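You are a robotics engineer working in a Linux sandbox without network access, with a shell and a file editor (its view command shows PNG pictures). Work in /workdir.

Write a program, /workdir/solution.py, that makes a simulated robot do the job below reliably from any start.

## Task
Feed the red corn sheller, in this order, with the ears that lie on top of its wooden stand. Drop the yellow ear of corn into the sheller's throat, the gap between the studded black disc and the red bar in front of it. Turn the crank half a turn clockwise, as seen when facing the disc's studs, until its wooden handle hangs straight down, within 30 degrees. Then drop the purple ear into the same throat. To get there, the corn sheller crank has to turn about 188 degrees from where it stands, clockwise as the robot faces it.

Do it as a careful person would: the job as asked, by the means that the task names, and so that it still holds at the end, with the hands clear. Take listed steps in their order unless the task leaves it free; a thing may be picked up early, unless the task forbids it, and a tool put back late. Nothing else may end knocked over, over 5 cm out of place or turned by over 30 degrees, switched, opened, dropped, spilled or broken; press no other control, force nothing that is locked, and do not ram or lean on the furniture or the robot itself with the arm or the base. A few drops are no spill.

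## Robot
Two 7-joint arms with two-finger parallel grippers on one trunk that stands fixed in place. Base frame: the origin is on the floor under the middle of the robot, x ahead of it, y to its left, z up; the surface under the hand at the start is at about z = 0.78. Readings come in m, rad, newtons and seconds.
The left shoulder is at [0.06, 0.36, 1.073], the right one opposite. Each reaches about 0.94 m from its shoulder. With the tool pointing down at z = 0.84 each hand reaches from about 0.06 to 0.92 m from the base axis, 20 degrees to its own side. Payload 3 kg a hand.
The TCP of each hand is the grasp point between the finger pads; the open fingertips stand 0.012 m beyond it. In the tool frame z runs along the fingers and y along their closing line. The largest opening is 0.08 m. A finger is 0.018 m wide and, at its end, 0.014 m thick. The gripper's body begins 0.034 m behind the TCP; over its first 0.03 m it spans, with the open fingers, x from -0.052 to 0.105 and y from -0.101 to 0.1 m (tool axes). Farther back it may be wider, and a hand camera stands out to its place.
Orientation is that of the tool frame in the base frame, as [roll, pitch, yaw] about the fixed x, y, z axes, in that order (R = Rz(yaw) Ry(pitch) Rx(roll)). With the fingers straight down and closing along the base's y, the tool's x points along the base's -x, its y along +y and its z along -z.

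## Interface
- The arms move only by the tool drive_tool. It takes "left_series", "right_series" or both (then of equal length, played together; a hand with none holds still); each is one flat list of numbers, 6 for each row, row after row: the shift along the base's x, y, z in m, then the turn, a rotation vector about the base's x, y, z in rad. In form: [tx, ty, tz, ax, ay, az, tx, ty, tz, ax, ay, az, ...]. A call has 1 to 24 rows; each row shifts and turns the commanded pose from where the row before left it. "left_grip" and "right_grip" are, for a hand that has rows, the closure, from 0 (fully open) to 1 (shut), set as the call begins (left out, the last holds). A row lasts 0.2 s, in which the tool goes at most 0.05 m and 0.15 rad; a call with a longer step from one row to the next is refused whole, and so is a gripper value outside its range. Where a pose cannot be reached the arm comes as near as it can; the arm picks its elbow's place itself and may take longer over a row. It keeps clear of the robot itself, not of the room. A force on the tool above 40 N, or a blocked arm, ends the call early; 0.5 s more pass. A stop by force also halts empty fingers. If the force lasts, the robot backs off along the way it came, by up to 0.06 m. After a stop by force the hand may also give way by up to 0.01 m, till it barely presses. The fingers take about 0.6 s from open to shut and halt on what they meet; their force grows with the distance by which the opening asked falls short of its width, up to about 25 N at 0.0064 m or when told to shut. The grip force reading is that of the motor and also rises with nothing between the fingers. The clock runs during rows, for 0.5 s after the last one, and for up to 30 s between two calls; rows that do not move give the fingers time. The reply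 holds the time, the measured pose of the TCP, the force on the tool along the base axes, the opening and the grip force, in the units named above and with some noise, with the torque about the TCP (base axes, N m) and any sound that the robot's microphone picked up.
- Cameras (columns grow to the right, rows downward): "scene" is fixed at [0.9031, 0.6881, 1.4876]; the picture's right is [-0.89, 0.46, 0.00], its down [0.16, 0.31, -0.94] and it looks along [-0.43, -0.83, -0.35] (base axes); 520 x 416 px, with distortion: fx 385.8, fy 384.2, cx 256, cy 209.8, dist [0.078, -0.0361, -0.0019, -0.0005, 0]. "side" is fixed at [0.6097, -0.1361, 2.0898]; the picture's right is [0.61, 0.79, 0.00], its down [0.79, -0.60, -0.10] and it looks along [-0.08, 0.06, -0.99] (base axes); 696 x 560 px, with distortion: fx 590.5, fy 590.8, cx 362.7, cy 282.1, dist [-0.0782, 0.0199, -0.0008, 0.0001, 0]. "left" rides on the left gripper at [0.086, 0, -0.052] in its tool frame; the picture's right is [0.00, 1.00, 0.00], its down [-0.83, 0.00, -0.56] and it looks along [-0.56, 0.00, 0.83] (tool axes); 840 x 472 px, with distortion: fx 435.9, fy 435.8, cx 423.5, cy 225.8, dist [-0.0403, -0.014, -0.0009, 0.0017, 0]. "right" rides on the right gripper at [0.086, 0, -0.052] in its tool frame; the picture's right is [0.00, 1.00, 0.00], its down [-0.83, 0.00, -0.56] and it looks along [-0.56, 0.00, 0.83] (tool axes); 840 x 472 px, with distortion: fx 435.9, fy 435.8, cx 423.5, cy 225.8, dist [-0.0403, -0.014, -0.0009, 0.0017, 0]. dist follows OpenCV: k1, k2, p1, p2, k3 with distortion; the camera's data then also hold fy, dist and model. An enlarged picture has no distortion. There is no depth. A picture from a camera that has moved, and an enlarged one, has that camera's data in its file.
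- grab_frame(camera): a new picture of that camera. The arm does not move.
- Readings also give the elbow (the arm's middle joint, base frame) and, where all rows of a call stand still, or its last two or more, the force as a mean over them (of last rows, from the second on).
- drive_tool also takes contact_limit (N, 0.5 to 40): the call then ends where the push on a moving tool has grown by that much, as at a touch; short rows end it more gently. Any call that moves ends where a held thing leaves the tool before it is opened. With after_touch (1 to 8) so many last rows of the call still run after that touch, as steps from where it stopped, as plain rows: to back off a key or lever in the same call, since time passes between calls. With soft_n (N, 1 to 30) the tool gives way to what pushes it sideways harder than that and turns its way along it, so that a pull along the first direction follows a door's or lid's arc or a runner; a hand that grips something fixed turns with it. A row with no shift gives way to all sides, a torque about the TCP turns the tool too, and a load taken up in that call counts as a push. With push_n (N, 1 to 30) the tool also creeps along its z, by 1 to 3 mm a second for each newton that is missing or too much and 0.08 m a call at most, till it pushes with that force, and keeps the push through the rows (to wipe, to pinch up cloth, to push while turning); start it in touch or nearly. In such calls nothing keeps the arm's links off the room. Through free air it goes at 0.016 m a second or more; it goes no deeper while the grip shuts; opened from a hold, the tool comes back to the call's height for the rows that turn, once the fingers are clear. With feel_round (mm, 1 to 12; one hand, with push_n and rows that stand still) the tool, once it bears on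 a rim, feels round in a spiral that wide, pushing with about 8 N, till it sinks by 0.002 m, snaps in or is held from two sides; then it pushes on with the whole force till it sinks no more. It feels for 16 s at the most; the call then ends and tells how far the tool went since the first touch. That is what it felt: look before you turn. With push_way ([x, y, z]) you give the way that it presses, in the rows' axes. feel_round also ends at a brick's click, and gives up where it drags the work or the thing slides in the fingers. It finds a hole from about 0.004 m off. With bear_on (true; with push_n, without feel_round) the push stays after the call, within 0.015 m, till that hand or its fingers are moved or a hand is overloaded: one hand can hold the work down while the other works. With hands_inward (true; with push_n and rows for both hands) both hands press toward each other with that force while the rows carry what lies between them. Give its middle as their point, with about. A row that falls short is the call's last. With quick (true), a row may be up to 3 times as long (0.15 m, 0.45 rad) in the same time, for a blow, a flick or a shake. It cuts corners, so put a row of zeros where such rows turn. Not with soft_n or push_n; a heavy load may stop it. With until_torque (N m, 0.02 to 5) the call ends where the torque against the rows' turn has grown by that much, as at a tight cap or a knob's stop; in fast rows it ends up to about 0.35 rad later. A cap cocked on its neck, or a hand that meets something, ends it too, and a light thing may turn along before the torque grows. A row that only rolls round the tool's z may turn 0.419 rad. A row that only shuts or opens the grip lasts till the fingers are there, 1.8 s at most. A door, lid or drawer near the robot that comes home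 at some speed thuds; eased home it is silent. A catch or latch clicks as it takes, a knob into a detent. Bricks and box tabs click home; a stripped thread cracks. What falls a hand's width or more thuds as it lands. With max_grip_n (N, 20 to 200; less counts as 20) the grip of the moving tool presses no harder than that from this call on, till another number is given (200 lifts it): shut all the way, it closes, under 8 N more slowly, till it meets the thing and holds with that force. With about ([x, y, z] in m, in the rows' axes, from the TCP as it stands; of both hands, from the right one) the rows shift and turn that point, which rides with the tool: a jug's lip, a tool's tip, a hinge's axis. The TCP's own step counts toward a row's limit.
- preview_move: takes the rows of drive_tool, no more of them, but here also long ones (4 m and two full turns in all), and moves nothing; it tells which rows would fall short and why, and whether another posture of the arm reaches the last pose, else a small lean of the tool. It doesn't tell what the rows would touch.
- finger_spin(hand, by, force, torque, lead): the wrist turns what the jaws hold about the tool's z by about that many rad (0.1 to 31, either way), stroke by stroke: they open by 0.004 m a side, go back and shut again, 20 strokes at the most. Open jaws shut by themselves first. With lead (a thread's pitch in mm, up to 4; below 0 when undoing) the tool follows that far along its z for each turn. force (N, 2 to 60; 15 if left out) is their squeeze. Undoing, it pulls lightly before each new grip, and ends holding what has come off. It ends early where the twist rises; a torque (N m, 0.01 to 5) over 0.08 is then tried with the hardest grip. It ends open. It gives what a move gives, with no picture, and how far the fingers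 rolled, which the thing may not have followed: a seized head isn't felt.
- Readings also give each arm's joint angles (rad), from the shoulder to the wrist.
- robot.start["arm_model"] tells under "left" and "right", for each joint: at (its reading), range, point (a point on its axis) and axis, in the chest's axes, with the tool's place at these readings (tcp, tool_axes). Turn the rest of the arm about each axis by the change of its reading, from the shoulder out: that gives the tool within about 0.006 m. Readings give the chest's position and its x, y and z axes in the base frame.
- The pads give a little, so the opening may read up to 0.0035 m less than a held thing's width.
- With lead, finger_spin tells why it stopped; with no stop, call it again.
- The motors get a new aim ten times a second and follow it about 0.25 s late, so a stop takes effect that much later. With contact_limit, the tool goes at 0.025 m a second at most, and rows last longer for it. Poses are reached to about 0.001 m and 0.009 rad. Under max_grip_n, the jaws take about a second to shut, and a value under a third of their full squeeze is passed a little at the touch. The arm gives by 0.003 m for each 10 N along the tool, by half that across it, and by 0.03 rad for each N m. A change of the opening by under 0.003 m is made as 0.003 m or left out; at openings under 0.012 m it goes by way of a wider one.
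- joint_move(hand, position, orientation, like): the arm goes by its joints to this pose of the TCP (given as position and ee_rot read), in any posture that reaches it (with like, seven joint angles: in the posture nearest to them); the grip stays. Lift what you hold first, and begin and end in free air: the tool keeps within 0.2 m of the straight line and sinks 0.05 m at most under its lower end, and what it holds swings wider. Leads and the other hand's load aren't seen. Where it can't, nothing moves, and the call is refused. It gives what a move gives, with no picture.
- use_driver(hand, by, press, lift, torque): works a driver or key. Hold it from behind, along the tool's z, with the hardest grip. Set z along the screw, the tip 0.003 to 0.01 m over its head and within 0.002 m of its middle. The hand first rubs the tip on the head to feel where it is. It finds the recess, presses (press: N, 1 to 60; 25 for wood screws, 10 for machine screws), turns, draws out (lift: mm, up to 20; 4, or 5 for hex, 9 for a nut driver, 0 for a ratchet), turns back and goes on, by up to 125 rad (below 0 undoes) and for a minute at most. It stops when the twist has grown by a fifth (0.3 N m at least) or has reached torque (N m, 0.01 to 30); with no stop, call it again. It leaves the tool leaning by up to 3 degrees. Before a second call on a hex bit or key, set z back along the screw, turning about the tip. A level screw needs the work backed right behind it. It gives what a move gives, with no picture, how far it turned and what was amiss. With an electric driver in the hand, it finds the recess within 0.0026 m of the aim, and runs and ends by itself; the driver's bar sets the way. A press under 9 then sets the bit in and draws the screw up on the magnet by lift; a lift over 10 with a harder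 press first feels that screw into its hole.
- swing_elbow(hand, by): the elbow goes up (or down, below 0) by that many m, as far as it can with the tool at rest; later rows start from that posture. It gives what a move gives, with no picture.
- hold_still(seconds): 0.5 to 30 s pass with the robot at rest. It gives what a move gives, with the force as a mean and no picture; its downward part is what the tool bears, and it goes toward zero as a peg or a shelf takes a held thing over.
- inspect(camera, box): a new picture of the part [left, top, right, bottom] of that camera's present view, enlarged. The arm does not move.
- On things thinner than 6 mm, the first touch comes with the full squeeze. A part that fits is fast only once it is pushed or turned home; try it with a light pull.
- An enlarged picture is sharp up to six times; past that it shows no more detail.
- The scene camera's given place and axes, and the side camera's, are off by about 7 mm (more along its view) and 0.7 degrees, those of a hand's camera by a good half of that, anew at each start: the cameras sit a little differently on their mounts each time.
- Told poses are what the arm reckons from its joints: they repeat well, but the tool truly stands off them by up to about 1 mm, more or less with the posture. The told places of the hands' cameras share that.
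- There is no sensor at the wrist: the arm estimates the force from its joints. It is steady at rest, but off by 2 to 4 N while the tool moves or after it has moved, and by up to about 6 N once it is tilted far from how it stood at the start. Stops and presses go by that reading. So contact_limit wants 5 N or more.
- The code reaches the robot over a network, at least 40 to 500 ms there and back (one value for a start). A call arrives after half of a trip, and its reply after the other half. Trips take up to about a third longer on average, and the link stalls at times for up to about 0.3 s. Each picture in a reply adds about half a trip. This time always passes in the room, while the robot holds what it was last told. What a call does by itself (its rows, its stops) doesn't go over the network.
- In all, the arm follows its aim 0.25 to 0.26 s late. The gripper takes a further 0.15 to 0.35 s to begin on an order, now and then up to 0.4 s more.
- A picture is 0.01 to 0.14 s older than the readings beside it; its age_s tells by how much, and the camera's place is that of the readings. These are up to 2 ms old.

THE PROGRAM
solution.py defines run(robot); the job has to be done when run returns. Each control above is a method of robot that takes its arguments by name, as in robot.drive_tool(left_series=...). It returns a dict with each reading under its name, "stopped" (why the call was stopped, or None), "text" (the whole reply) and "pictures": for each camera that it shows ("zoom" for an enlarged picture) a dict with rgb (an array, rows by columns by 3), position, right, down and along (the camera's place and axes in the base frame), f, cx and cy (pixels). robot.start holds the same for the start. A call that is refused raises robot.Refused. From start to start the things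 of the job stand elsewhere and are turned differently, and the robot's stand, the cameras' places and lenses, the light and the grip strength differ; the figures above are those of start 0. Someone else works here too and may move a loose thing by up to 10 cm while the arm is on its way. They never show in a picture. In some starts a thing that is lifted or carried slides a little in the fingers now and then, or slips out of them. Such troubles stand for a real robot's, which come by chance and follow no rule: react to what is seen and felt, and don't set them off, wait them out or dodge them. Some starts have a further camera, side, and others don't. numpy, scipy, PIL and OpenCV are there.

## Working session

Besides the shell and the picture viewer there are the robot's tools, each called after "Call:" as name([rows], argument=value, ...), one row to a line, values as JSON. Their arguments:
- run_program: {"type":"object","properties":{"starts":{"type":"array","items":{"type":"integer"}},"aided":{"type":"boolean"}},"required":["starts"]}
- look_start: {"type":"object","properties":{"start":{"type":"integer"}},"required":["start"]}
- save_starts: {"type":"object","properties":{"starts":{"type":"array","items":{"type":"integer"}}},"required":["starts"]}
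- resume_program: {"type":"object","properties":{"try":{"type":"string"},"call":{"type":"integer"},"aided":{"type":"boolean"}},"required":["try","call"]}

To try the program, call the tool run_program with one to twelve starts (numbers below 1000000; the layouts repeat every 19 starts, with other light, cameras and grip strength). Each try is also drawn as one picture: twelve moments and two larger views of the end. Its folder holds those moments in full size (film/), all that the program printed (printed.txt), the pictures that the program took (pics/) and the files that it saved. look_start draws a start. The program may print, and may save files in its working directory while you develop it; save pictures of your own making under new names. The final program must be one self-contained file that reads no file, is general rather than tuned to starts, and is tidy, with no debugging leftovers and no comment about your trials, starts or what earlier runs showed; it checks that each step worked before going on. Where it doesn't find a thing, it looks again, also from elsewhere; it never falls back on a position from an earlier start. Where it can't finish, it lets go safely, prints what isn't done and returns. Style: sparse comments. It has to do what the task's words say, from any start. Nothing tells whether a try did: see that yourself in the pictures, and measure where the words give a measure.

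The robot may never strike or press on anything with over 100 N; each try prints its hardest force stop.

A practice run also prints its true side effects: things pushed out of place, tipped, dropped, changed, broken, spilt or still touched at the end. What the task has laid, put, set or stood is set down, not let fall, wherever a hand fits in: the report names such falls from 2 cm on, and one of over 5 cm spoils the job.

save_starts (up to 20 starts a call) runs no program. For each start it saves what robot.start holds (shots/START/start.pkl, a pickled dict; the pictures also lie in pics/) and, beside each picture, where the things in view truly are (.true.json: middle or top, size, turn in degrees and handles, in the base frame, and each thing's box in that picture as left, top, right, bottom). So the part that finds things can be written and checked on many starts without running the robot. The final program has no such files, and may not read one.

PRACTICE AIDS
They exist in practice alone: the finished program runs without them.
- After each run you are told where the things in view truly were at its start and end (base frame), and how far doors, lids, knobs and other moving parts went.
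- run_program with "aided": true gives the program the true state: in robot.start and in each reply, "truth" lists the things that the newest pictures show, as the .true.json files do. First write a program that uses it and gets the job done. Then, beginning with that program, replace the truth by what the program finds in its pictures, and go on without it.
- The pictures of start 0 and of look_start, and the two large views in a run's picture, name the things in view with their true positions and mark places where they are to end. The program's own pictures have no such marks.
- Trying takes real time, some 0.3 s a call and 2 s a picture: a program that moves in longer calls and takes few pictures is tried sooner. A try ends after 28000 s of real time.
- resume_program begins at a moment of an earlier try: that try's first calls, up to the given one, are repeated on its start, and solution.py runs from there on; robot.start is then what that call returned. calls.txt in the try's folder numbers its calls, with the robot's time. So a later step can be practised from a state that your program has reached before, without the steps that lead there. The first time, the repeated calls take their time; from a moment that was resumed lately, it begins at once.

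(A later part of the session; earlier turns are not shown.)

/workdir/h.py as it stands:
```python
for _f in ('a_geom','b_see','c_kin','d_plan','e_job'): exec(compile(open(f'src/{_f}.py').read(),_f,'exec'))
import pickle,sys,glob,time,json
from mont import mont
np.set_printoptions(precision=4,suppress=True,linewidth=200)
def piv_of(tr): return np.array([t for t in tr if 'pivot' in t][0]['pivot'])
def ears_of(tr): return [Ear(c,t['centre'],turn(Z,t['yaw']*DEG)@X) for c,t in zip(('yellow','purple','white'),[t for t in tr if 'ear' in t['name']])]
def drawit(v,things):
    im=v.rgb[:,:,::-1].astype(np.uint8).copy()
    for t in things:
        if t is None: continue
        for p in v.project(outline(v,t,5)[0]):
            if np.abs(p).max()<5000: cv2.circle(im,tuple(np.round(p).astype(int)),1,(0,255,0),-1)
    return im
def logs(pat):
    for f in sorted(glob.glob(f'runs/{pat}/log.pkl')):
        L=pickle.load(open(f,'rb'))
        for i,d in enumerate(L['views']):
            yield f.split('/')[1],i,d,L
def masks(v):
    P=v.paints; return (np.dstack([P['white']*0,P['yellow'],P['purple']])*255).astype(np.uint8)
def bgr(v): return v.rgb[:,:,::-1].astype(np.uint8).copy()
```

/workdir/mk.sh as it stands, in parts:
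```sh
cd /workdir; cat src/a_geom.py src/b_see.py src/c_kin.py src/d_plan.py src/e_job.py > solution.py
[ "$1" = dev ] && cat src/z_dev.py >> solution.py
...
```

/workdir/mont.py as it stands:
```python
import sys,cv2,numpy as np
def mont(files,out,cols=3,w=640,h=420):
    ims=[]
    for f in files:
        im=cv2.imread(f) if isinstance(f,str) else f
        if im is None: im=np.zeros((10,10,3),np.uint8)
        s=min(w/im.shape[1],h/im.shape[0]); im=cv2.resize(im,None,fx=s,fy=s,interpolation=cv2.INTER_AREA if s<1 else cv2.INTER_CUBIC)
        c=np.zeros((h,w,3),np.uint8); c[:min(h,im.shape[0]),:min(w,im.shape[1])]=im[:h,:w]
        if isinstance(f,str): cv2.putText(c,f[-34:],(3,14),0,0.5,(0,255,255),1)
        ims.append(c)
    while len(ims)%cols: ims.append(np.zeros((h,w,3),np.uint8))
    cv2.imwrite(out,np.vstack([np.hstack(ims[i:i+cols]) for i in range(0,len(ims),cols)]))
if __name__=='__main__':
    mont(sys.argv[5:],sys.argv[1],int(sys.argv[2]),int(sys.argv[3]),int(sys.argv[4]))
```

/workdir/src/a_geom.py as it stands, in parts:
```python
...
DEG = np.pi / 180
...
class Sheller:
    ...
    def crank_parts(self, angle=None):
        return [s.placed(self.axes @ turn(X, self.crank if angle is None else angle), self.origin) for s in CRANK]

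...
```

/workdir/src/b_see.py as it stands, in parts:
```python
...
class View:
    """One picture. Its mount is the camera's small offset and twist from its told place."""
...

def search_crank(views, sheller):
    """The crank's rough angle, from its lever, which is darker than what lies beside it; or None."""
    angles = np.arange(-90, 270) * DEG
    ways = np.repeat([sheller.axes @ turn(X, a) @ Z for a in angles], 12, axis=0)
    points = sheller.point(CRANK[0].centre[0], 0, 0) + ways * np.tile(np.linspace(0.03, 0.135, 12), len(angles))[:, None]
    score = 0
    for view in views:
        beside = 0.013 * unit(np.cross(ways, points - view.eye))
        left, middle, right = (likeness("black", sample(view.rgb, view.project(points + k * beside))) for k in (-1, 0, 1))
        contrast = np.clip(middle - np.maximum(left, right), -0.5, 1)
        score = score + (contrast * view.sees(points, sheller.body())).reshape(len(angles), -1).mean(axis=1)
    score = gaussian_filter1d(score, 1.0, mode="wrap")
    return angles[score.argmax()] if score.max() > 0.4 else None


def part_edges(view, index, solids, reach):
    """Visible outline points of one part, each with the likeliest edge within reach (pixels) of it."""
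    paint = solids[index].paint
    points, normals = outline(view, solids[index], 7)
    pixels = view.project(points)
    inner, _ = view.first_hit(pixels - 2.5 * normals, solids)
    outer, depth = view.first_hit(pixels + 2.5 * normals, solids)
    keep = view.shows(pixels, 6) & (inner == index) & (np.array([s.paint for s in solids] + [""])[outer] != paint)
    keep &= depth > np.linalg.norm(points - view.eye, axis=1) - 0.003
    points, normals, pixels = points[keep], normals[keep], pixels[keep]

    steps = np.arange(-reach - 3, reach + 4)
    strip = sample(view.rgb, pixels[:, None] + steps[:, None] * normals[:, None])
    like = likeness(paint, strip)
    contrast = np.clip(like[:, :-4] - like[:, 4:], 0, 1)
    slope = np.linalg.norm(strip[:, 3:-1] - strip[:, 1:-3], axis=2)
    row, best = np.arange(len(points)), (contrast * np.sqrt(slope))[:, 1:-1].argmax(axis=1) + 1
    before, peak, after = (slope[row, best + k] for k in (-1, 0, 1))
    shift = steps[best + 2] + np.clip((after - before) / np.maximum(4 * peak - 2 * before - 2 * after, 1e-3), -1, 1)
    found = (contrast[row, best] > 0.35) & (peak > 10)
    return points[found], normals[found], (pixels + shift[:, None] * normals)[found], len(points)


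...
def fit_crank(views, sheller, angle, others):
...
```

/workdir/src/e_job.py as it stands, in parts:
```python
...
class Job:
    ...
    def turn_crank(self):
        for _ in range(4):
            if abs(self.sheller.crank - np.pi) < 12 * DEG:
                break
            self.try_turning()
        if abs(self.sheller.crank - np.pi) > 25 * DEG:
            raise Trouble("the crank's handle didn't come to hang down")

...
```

View /workdir/v/b.png

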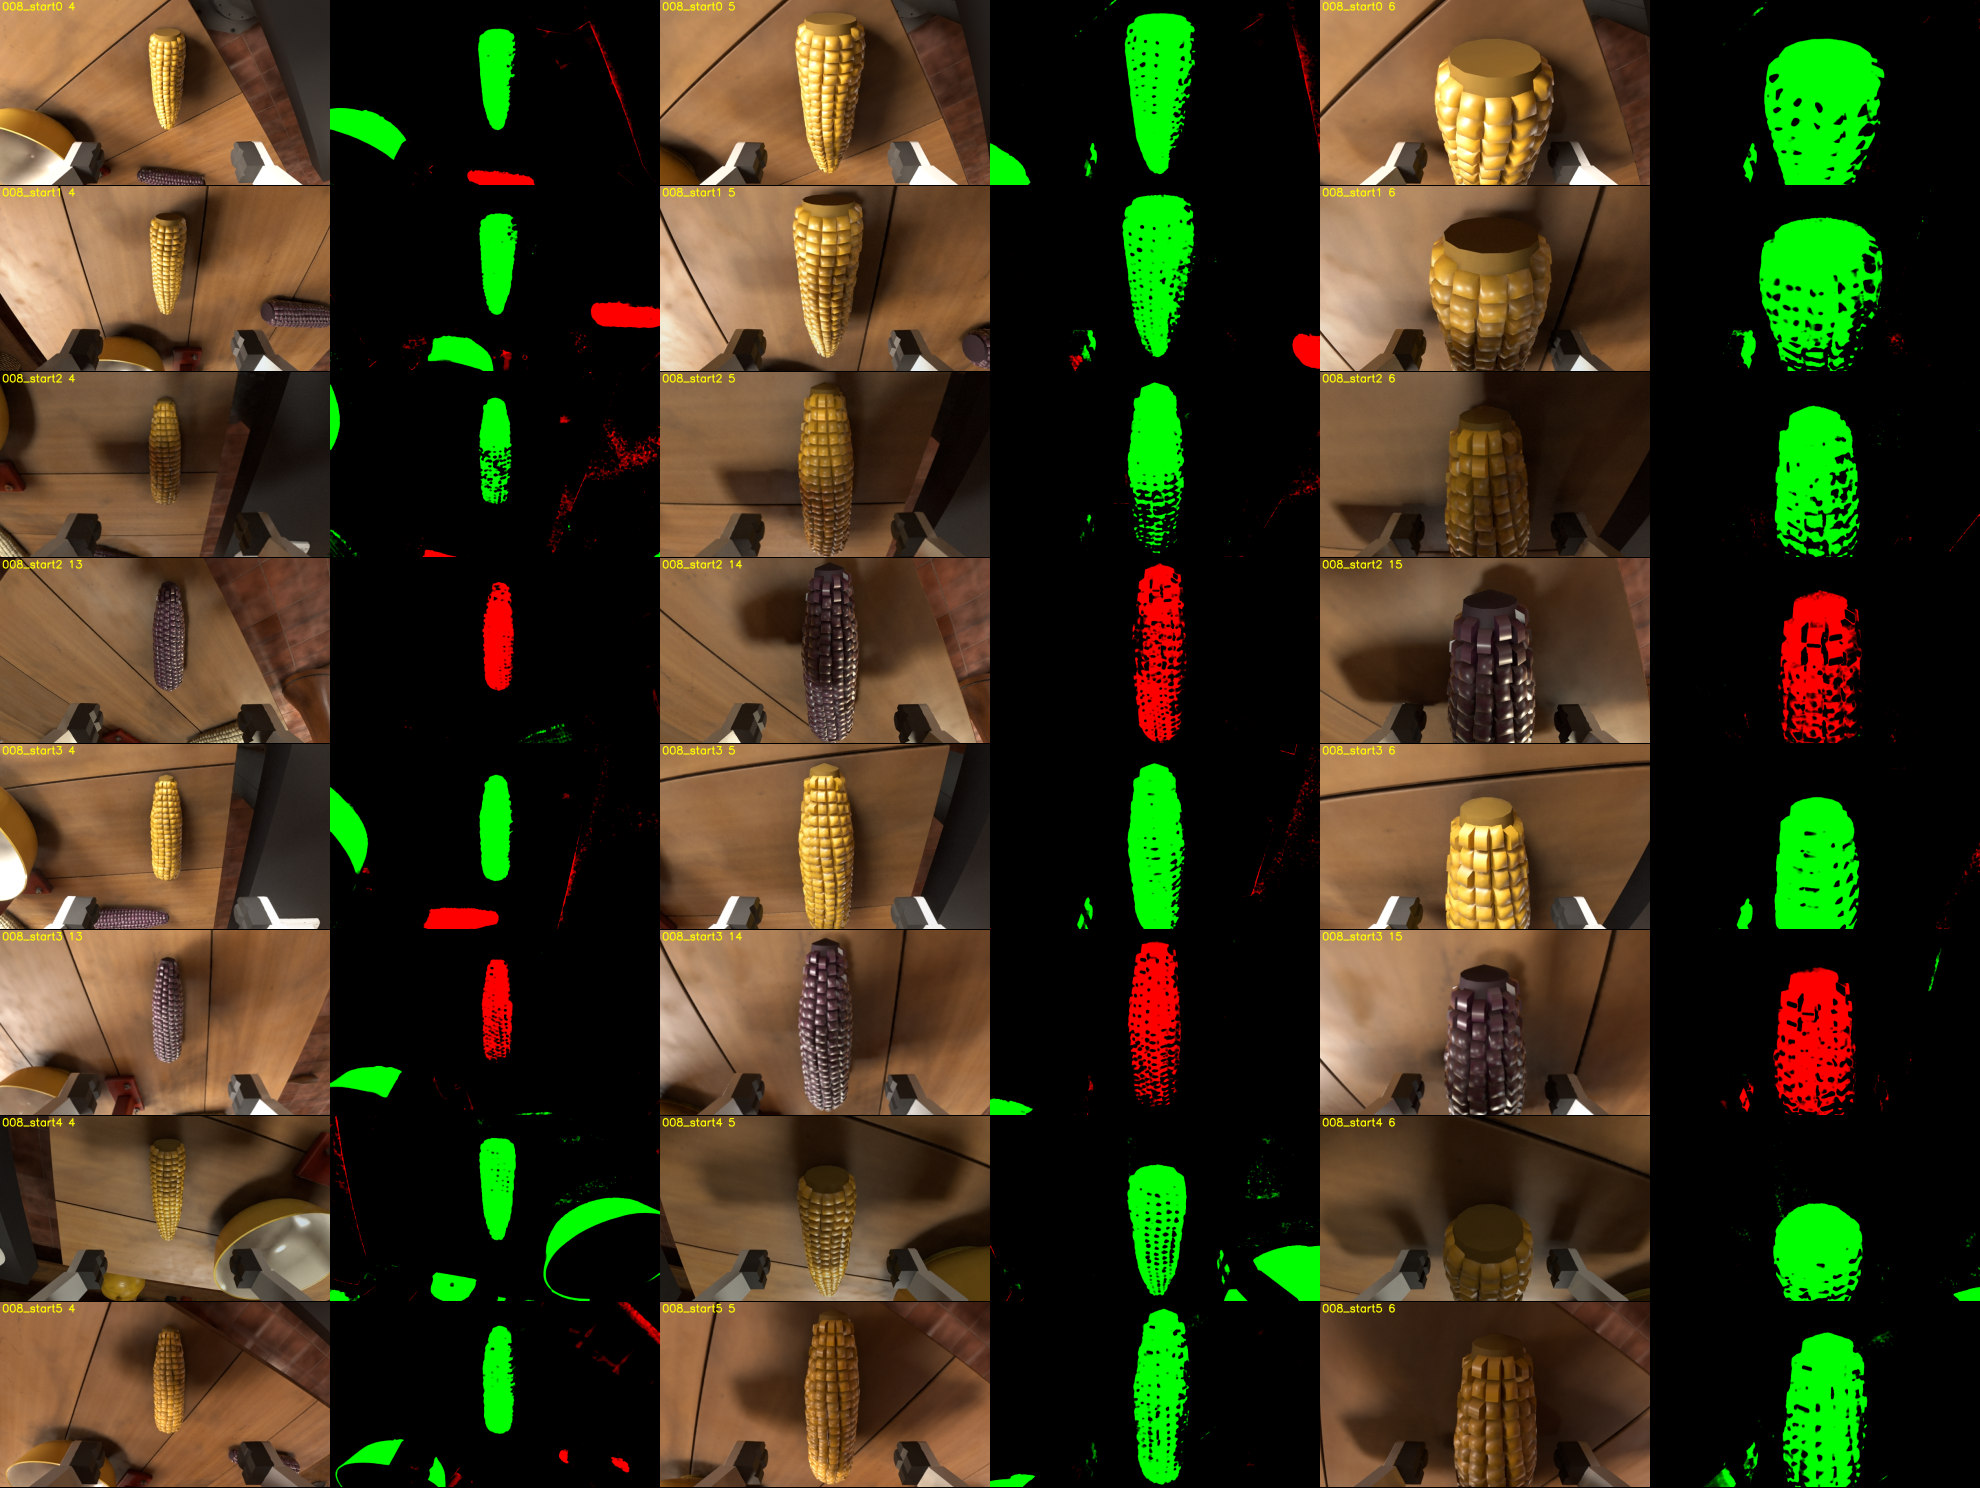

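View /workdir/v/a.png

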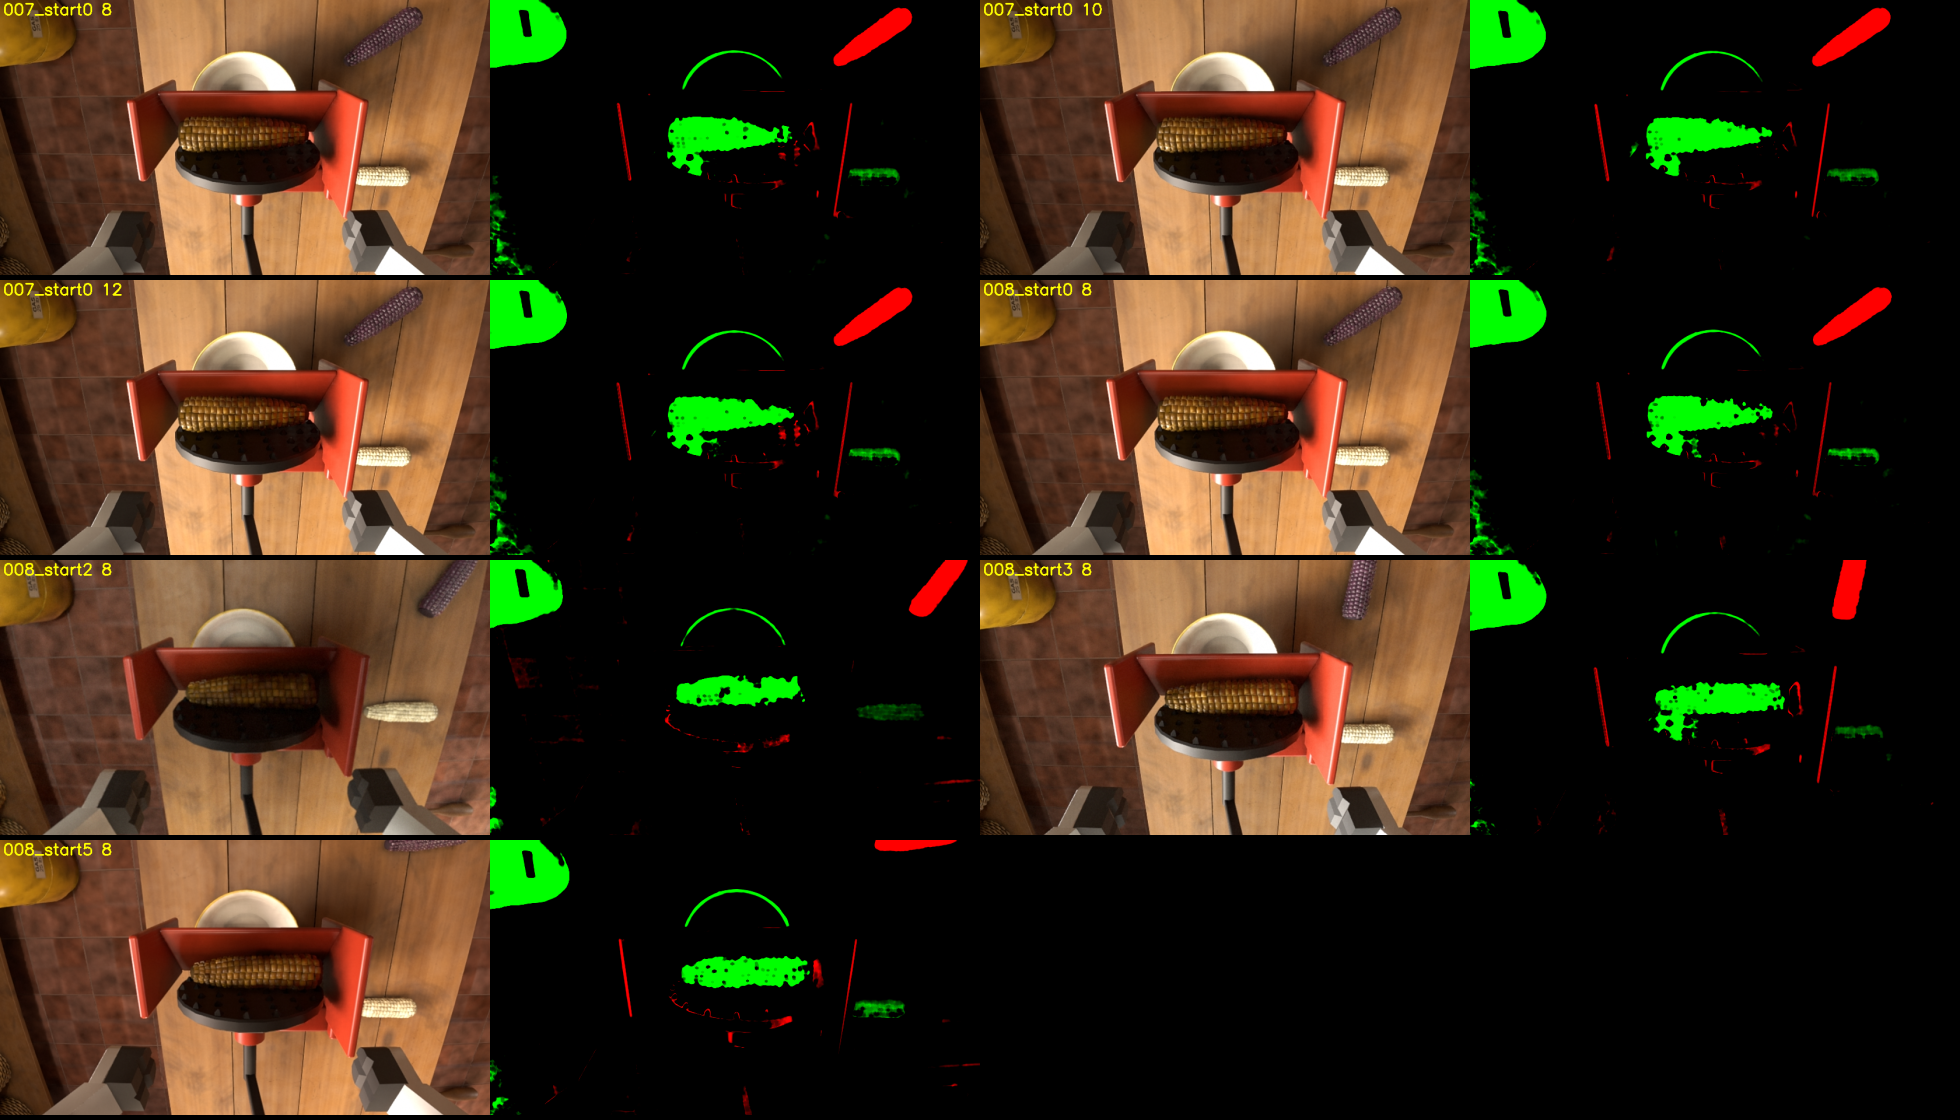

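```bash
cd /workdir && cat > t14.py <<'EOF'
from h import *
import h
src=open('src/b_see.py').read(); a=src.index('def search_crank'); b=src.index('def part_edges')
exec(src[a:b].replace('search_crank','sc').replace('return angles[score.argmax()] if score.max() > 0.4 else None','return score'))
ims=[]
for n,i,d,L in logs(sys.argv[1]):
    if d['tag'].endswith('try_turning') or 'crank' in d['tag']:
        v=View(d['cam'],d,L['mounts'][d['cam']]); sh=Sheller(*L['sheller']); 
        tr=[t['now']-180 for t in d['truth'] if 'now' in t]; tr=tr[0] if tr else 0
        S=sc([v],sh); sh.crank=tr*DEG; k=int(round(tr+90))
        print(n,i,d['cam'],'true',tr,'score %.2f'%S[k-2:k+3].max(),'best',S.argmax()-90,'other %.2f'%S[np.abs(np.arange(360)-k)>12].max(),'fit %.1f'%(fit_crank([v],sh,tr*DEG,[])/DEG))
        im=drawit(v,sh.crank_parts()); cv2.putText(im,f'{n} {i}',(5,25),0,0.9,(0,255,255),2); ims+=[im]
mont(ims[:16],'v/a.png',4,490,280)
EOF
python3 t14.py '008*'
```

```text
008_start0 9 scene true -8.099999999999994 score -0.11 best -62 other 0.59 fit -9.0
008_start0 10 right true -8.099999999999994 score 0.57 best -6 other 0.55 fit -7.6
008_start0 11 scene true -8.099999999999994 score -0.11 best -63 other 0.58 fit -9.0
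008_start0 12 right true -8.099999999999994 score 0.52 best 13 other 0.55 fit -7.7
008_start2 9 scene true -8.0 score 0.43 best -63 other 0.65 fit -10.5
008_start2 10 right true -8.0 score 0.36 best 12 other 0.49 fit -7.8
008_start2 11 scene true 173.10000000000002 score 1.00 best 176 other 0.63 fit 173.5
008_start2 12 right true 173.10000000000002 score 1.00 best 172 other 0.10 fit 172.7
008_start3 9 scene true -8.099999999999994 score 0.20 best -65 other 0.57 fit -9.8
008_start3 10 right true -8.099999999999994 score 0.47 best 11 other 0.58 fit -8.4
008_start3 11 scene true 178.60000000000002 score 1.00 best 170 other 0.98 fit 177.6
008_start3 12 right true 178.60000000000002 score 0.89 best 183 other 0.11 fit 179.1
008_start5 9 scene true -8.0 score 0.16 best -59 other 0.67 fit -9.8
008_start5 10 right true -8.0 score 0.42 best 11 other 0.58 fit -8.1
```

View /workdir/v/a.png

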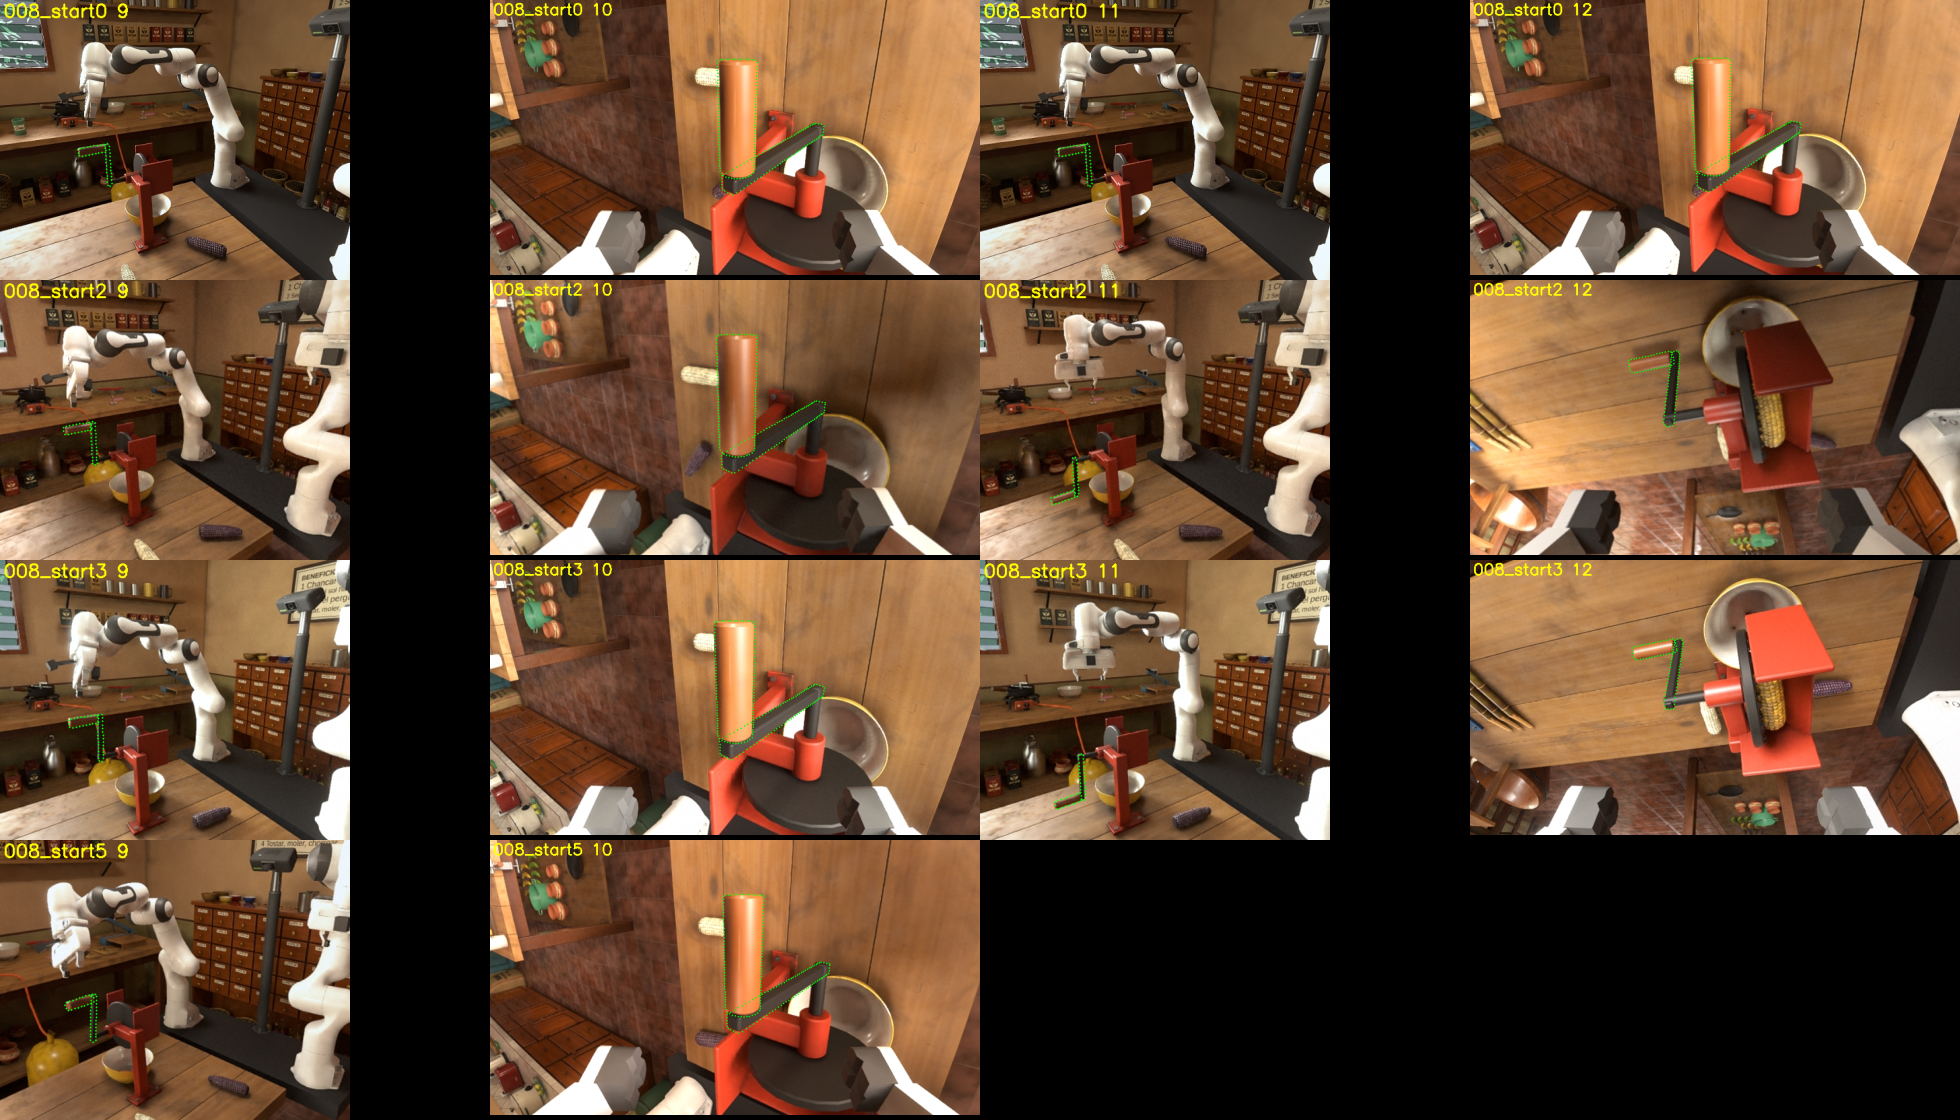

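```bash
cd /workdir && for s in 2 3; do grep -B2 -A2 " arc " runs/008_start$s/printed.txt | cut -c1-200; echo; done; cat runs/008_start2/calls.txt | sed -n 45,62p | cut -c1-200
```

```text
  go -> True right t=76.8 P([0.195 0.02  0.149],z[ 0.241  0.513 -0.824],x[ 0.97  -0.131  0.203]) w=0.06 F=[-2.4 -1.  -1.5]  
  grip -> 0.027 right t=78.6 P([0.195 0.02  0.149],z[ 0.244  0.518 -0.82 ],x[ 0.97  -0.133  0.205]) w=0.0268 F=[-2.6  0.9 -1.8]  
      arc right t=80.8 P([ 0.195 -0.057  0.144],z[ 0.214  0.551 -0.807],x[ 0.977 -0.123  0.175]) w=0.0267 F=[0.7 7.7 7.8]  
      arc right t=83.1 P([ 0.195 -0.122  0.092],z[ 0.174  0.595 -0.785],x[ 0.985 -0.107  0.138]) w=0.0268 F=[-1.8  3.   9.8]  
      arc right t=85.4 P([ 0.195 -0.151  0.015],z[ 0.132  0.627 -0.768],x[ 0.991 -0.084  0.101]) w=0.0266 F=[1.3 1.7 9.1]  
      arc right t=87.7 P([ 0.195 -0.135 -0.063],z[ 0.092  0.655 -0.75 ],x[ 0.996 -0.063  0.068]) w=0.0269 F=[-2.  -0.7 10.6]  
      arc right t=89.9 P([ 0.195 -0.086 -0.125],z[ 0.058  0.682 -0.729],x[ 0.998 -0.042  0.04 ]) w=0.0266 F=[-7.  -8.7  5.7]  
      arc right t=92.2 P([ 0.194 -0.005 -0.162],z[ 0.     0.715 -0.699],x[ 1.    -0.005 -0.005]) w=0.0018 F=[  2.8  -5.7 -22. ]  
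  grip -> 0.050 right t=94.8 P([ 0.194 -0.005 -0.162],z[ 0.001  0.716 -0.698],x[ 1.    -0.005 -0.004]) w=0.0501 F=[-1.8  0.6 -0.4]  
  go -> False right t=97.1 P([ 0.195 -0.101 -0.052],z[ 0.002  0.707 -0.707],x[ 1.    -0.005 -0.002]) w=0.0501 F=[-1.5  1.4 -1.2]  

  go -> True right t=69.0 P([0.195 0.02  0.149],z[ 0.248  0.514 -0.821],x[ 0.969 -0.138  0.207]) w=0.0601 F=[ 0.6 -1.7 -0.4]  
  grip -> 0.027 right t=70.4 P([0.195 0.02  0.149],z[ 0.249  0.514 -0.821],x[ 0.969 -0.137  0.207]) w=0.0269 F=[ 1.4 -2.1  2.6]  
      arc right t=72.6 P([ 0.195 -0.058  0.144],z[ 0.232  0.551 -0.801],x[ 0.973 -0.131  0.191]) w=0.0269 F=[ 6.   3.8 11.3]  
      arc right t=74.8 P([ 0.195 -0.124  0.087],z[ 0.184  0.588 -0.788],x[ 0.983 -0.111  0.146]) w=0.0269 F=[ 6.1 -1.1  0.3]  
      arc right t=77.0 P([ 0.194 -0.151  0.011],z[ 0.142  0.626 -0.767],x[ 0.99 -0.09  0.11]) w=0.0267 F=[ 5.6 -1.   1.4]  
      arc right t=79.2 P([ 0.194 -0.134 -0.069],z[ 0.097  0.655 -0.749],x[ 0.995 -0.064  0.073]) w=0.0269 F=[ 4.2 -1.7  4.2]  
      arc right t=81.4 P([ 0.194 -0.08  -0.125],z[ 0.062  0.69  -0.721],x[ 0.998 -0.043  0.045]) w=0.0269 F=[ 0.5 -3.2  6.7]  
      arc right t=83.6 P([ 0.194 -0.002 -0.151],z[ 0.013  0.716 -0.698],x[ 1.    -0.01   0.009]) w=0.0267 F=[ 0.  -6.1  2. ]  
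  grip -> 0.050 right t=84.8 P([ 0.195 -0.002 -0.15 ],z[ 0.011  0.709 -0.705],x[ 1.    -0.01   0.005]) w=0.0498 F=[ 0.2 -3.2  0.6]  
  go -> True right t=87.0 P([ 0.193 -0.102 -0.051],z[ 0.012  0.709 -0.705],x[ 1.    -0.012  0.005]) w=0.0498 F=[ 2.5 -3.7 -0.9]  

45 78.6 s drive_tool
46 80.8 s drive_tool
47 83.1 s drive_tool
48 85.4 s drive_tool
49 87.7 s drive_tool
50 89.9 s drive_tool
51 92.2 s drive_tool
52 94.8 s drive_tool
53 97.1 s drive_tool
54 98.4 s drive_tool
55 102.3 s drive_tool
56 102.4 s grab_frame
57 102.9 s grab_frame
58 104.0 s drive_tool
59 106.2 s joint_move
60 107.6 s joint_move
61 110.3 s drive_tool
62 110.4 s grab_frame
```

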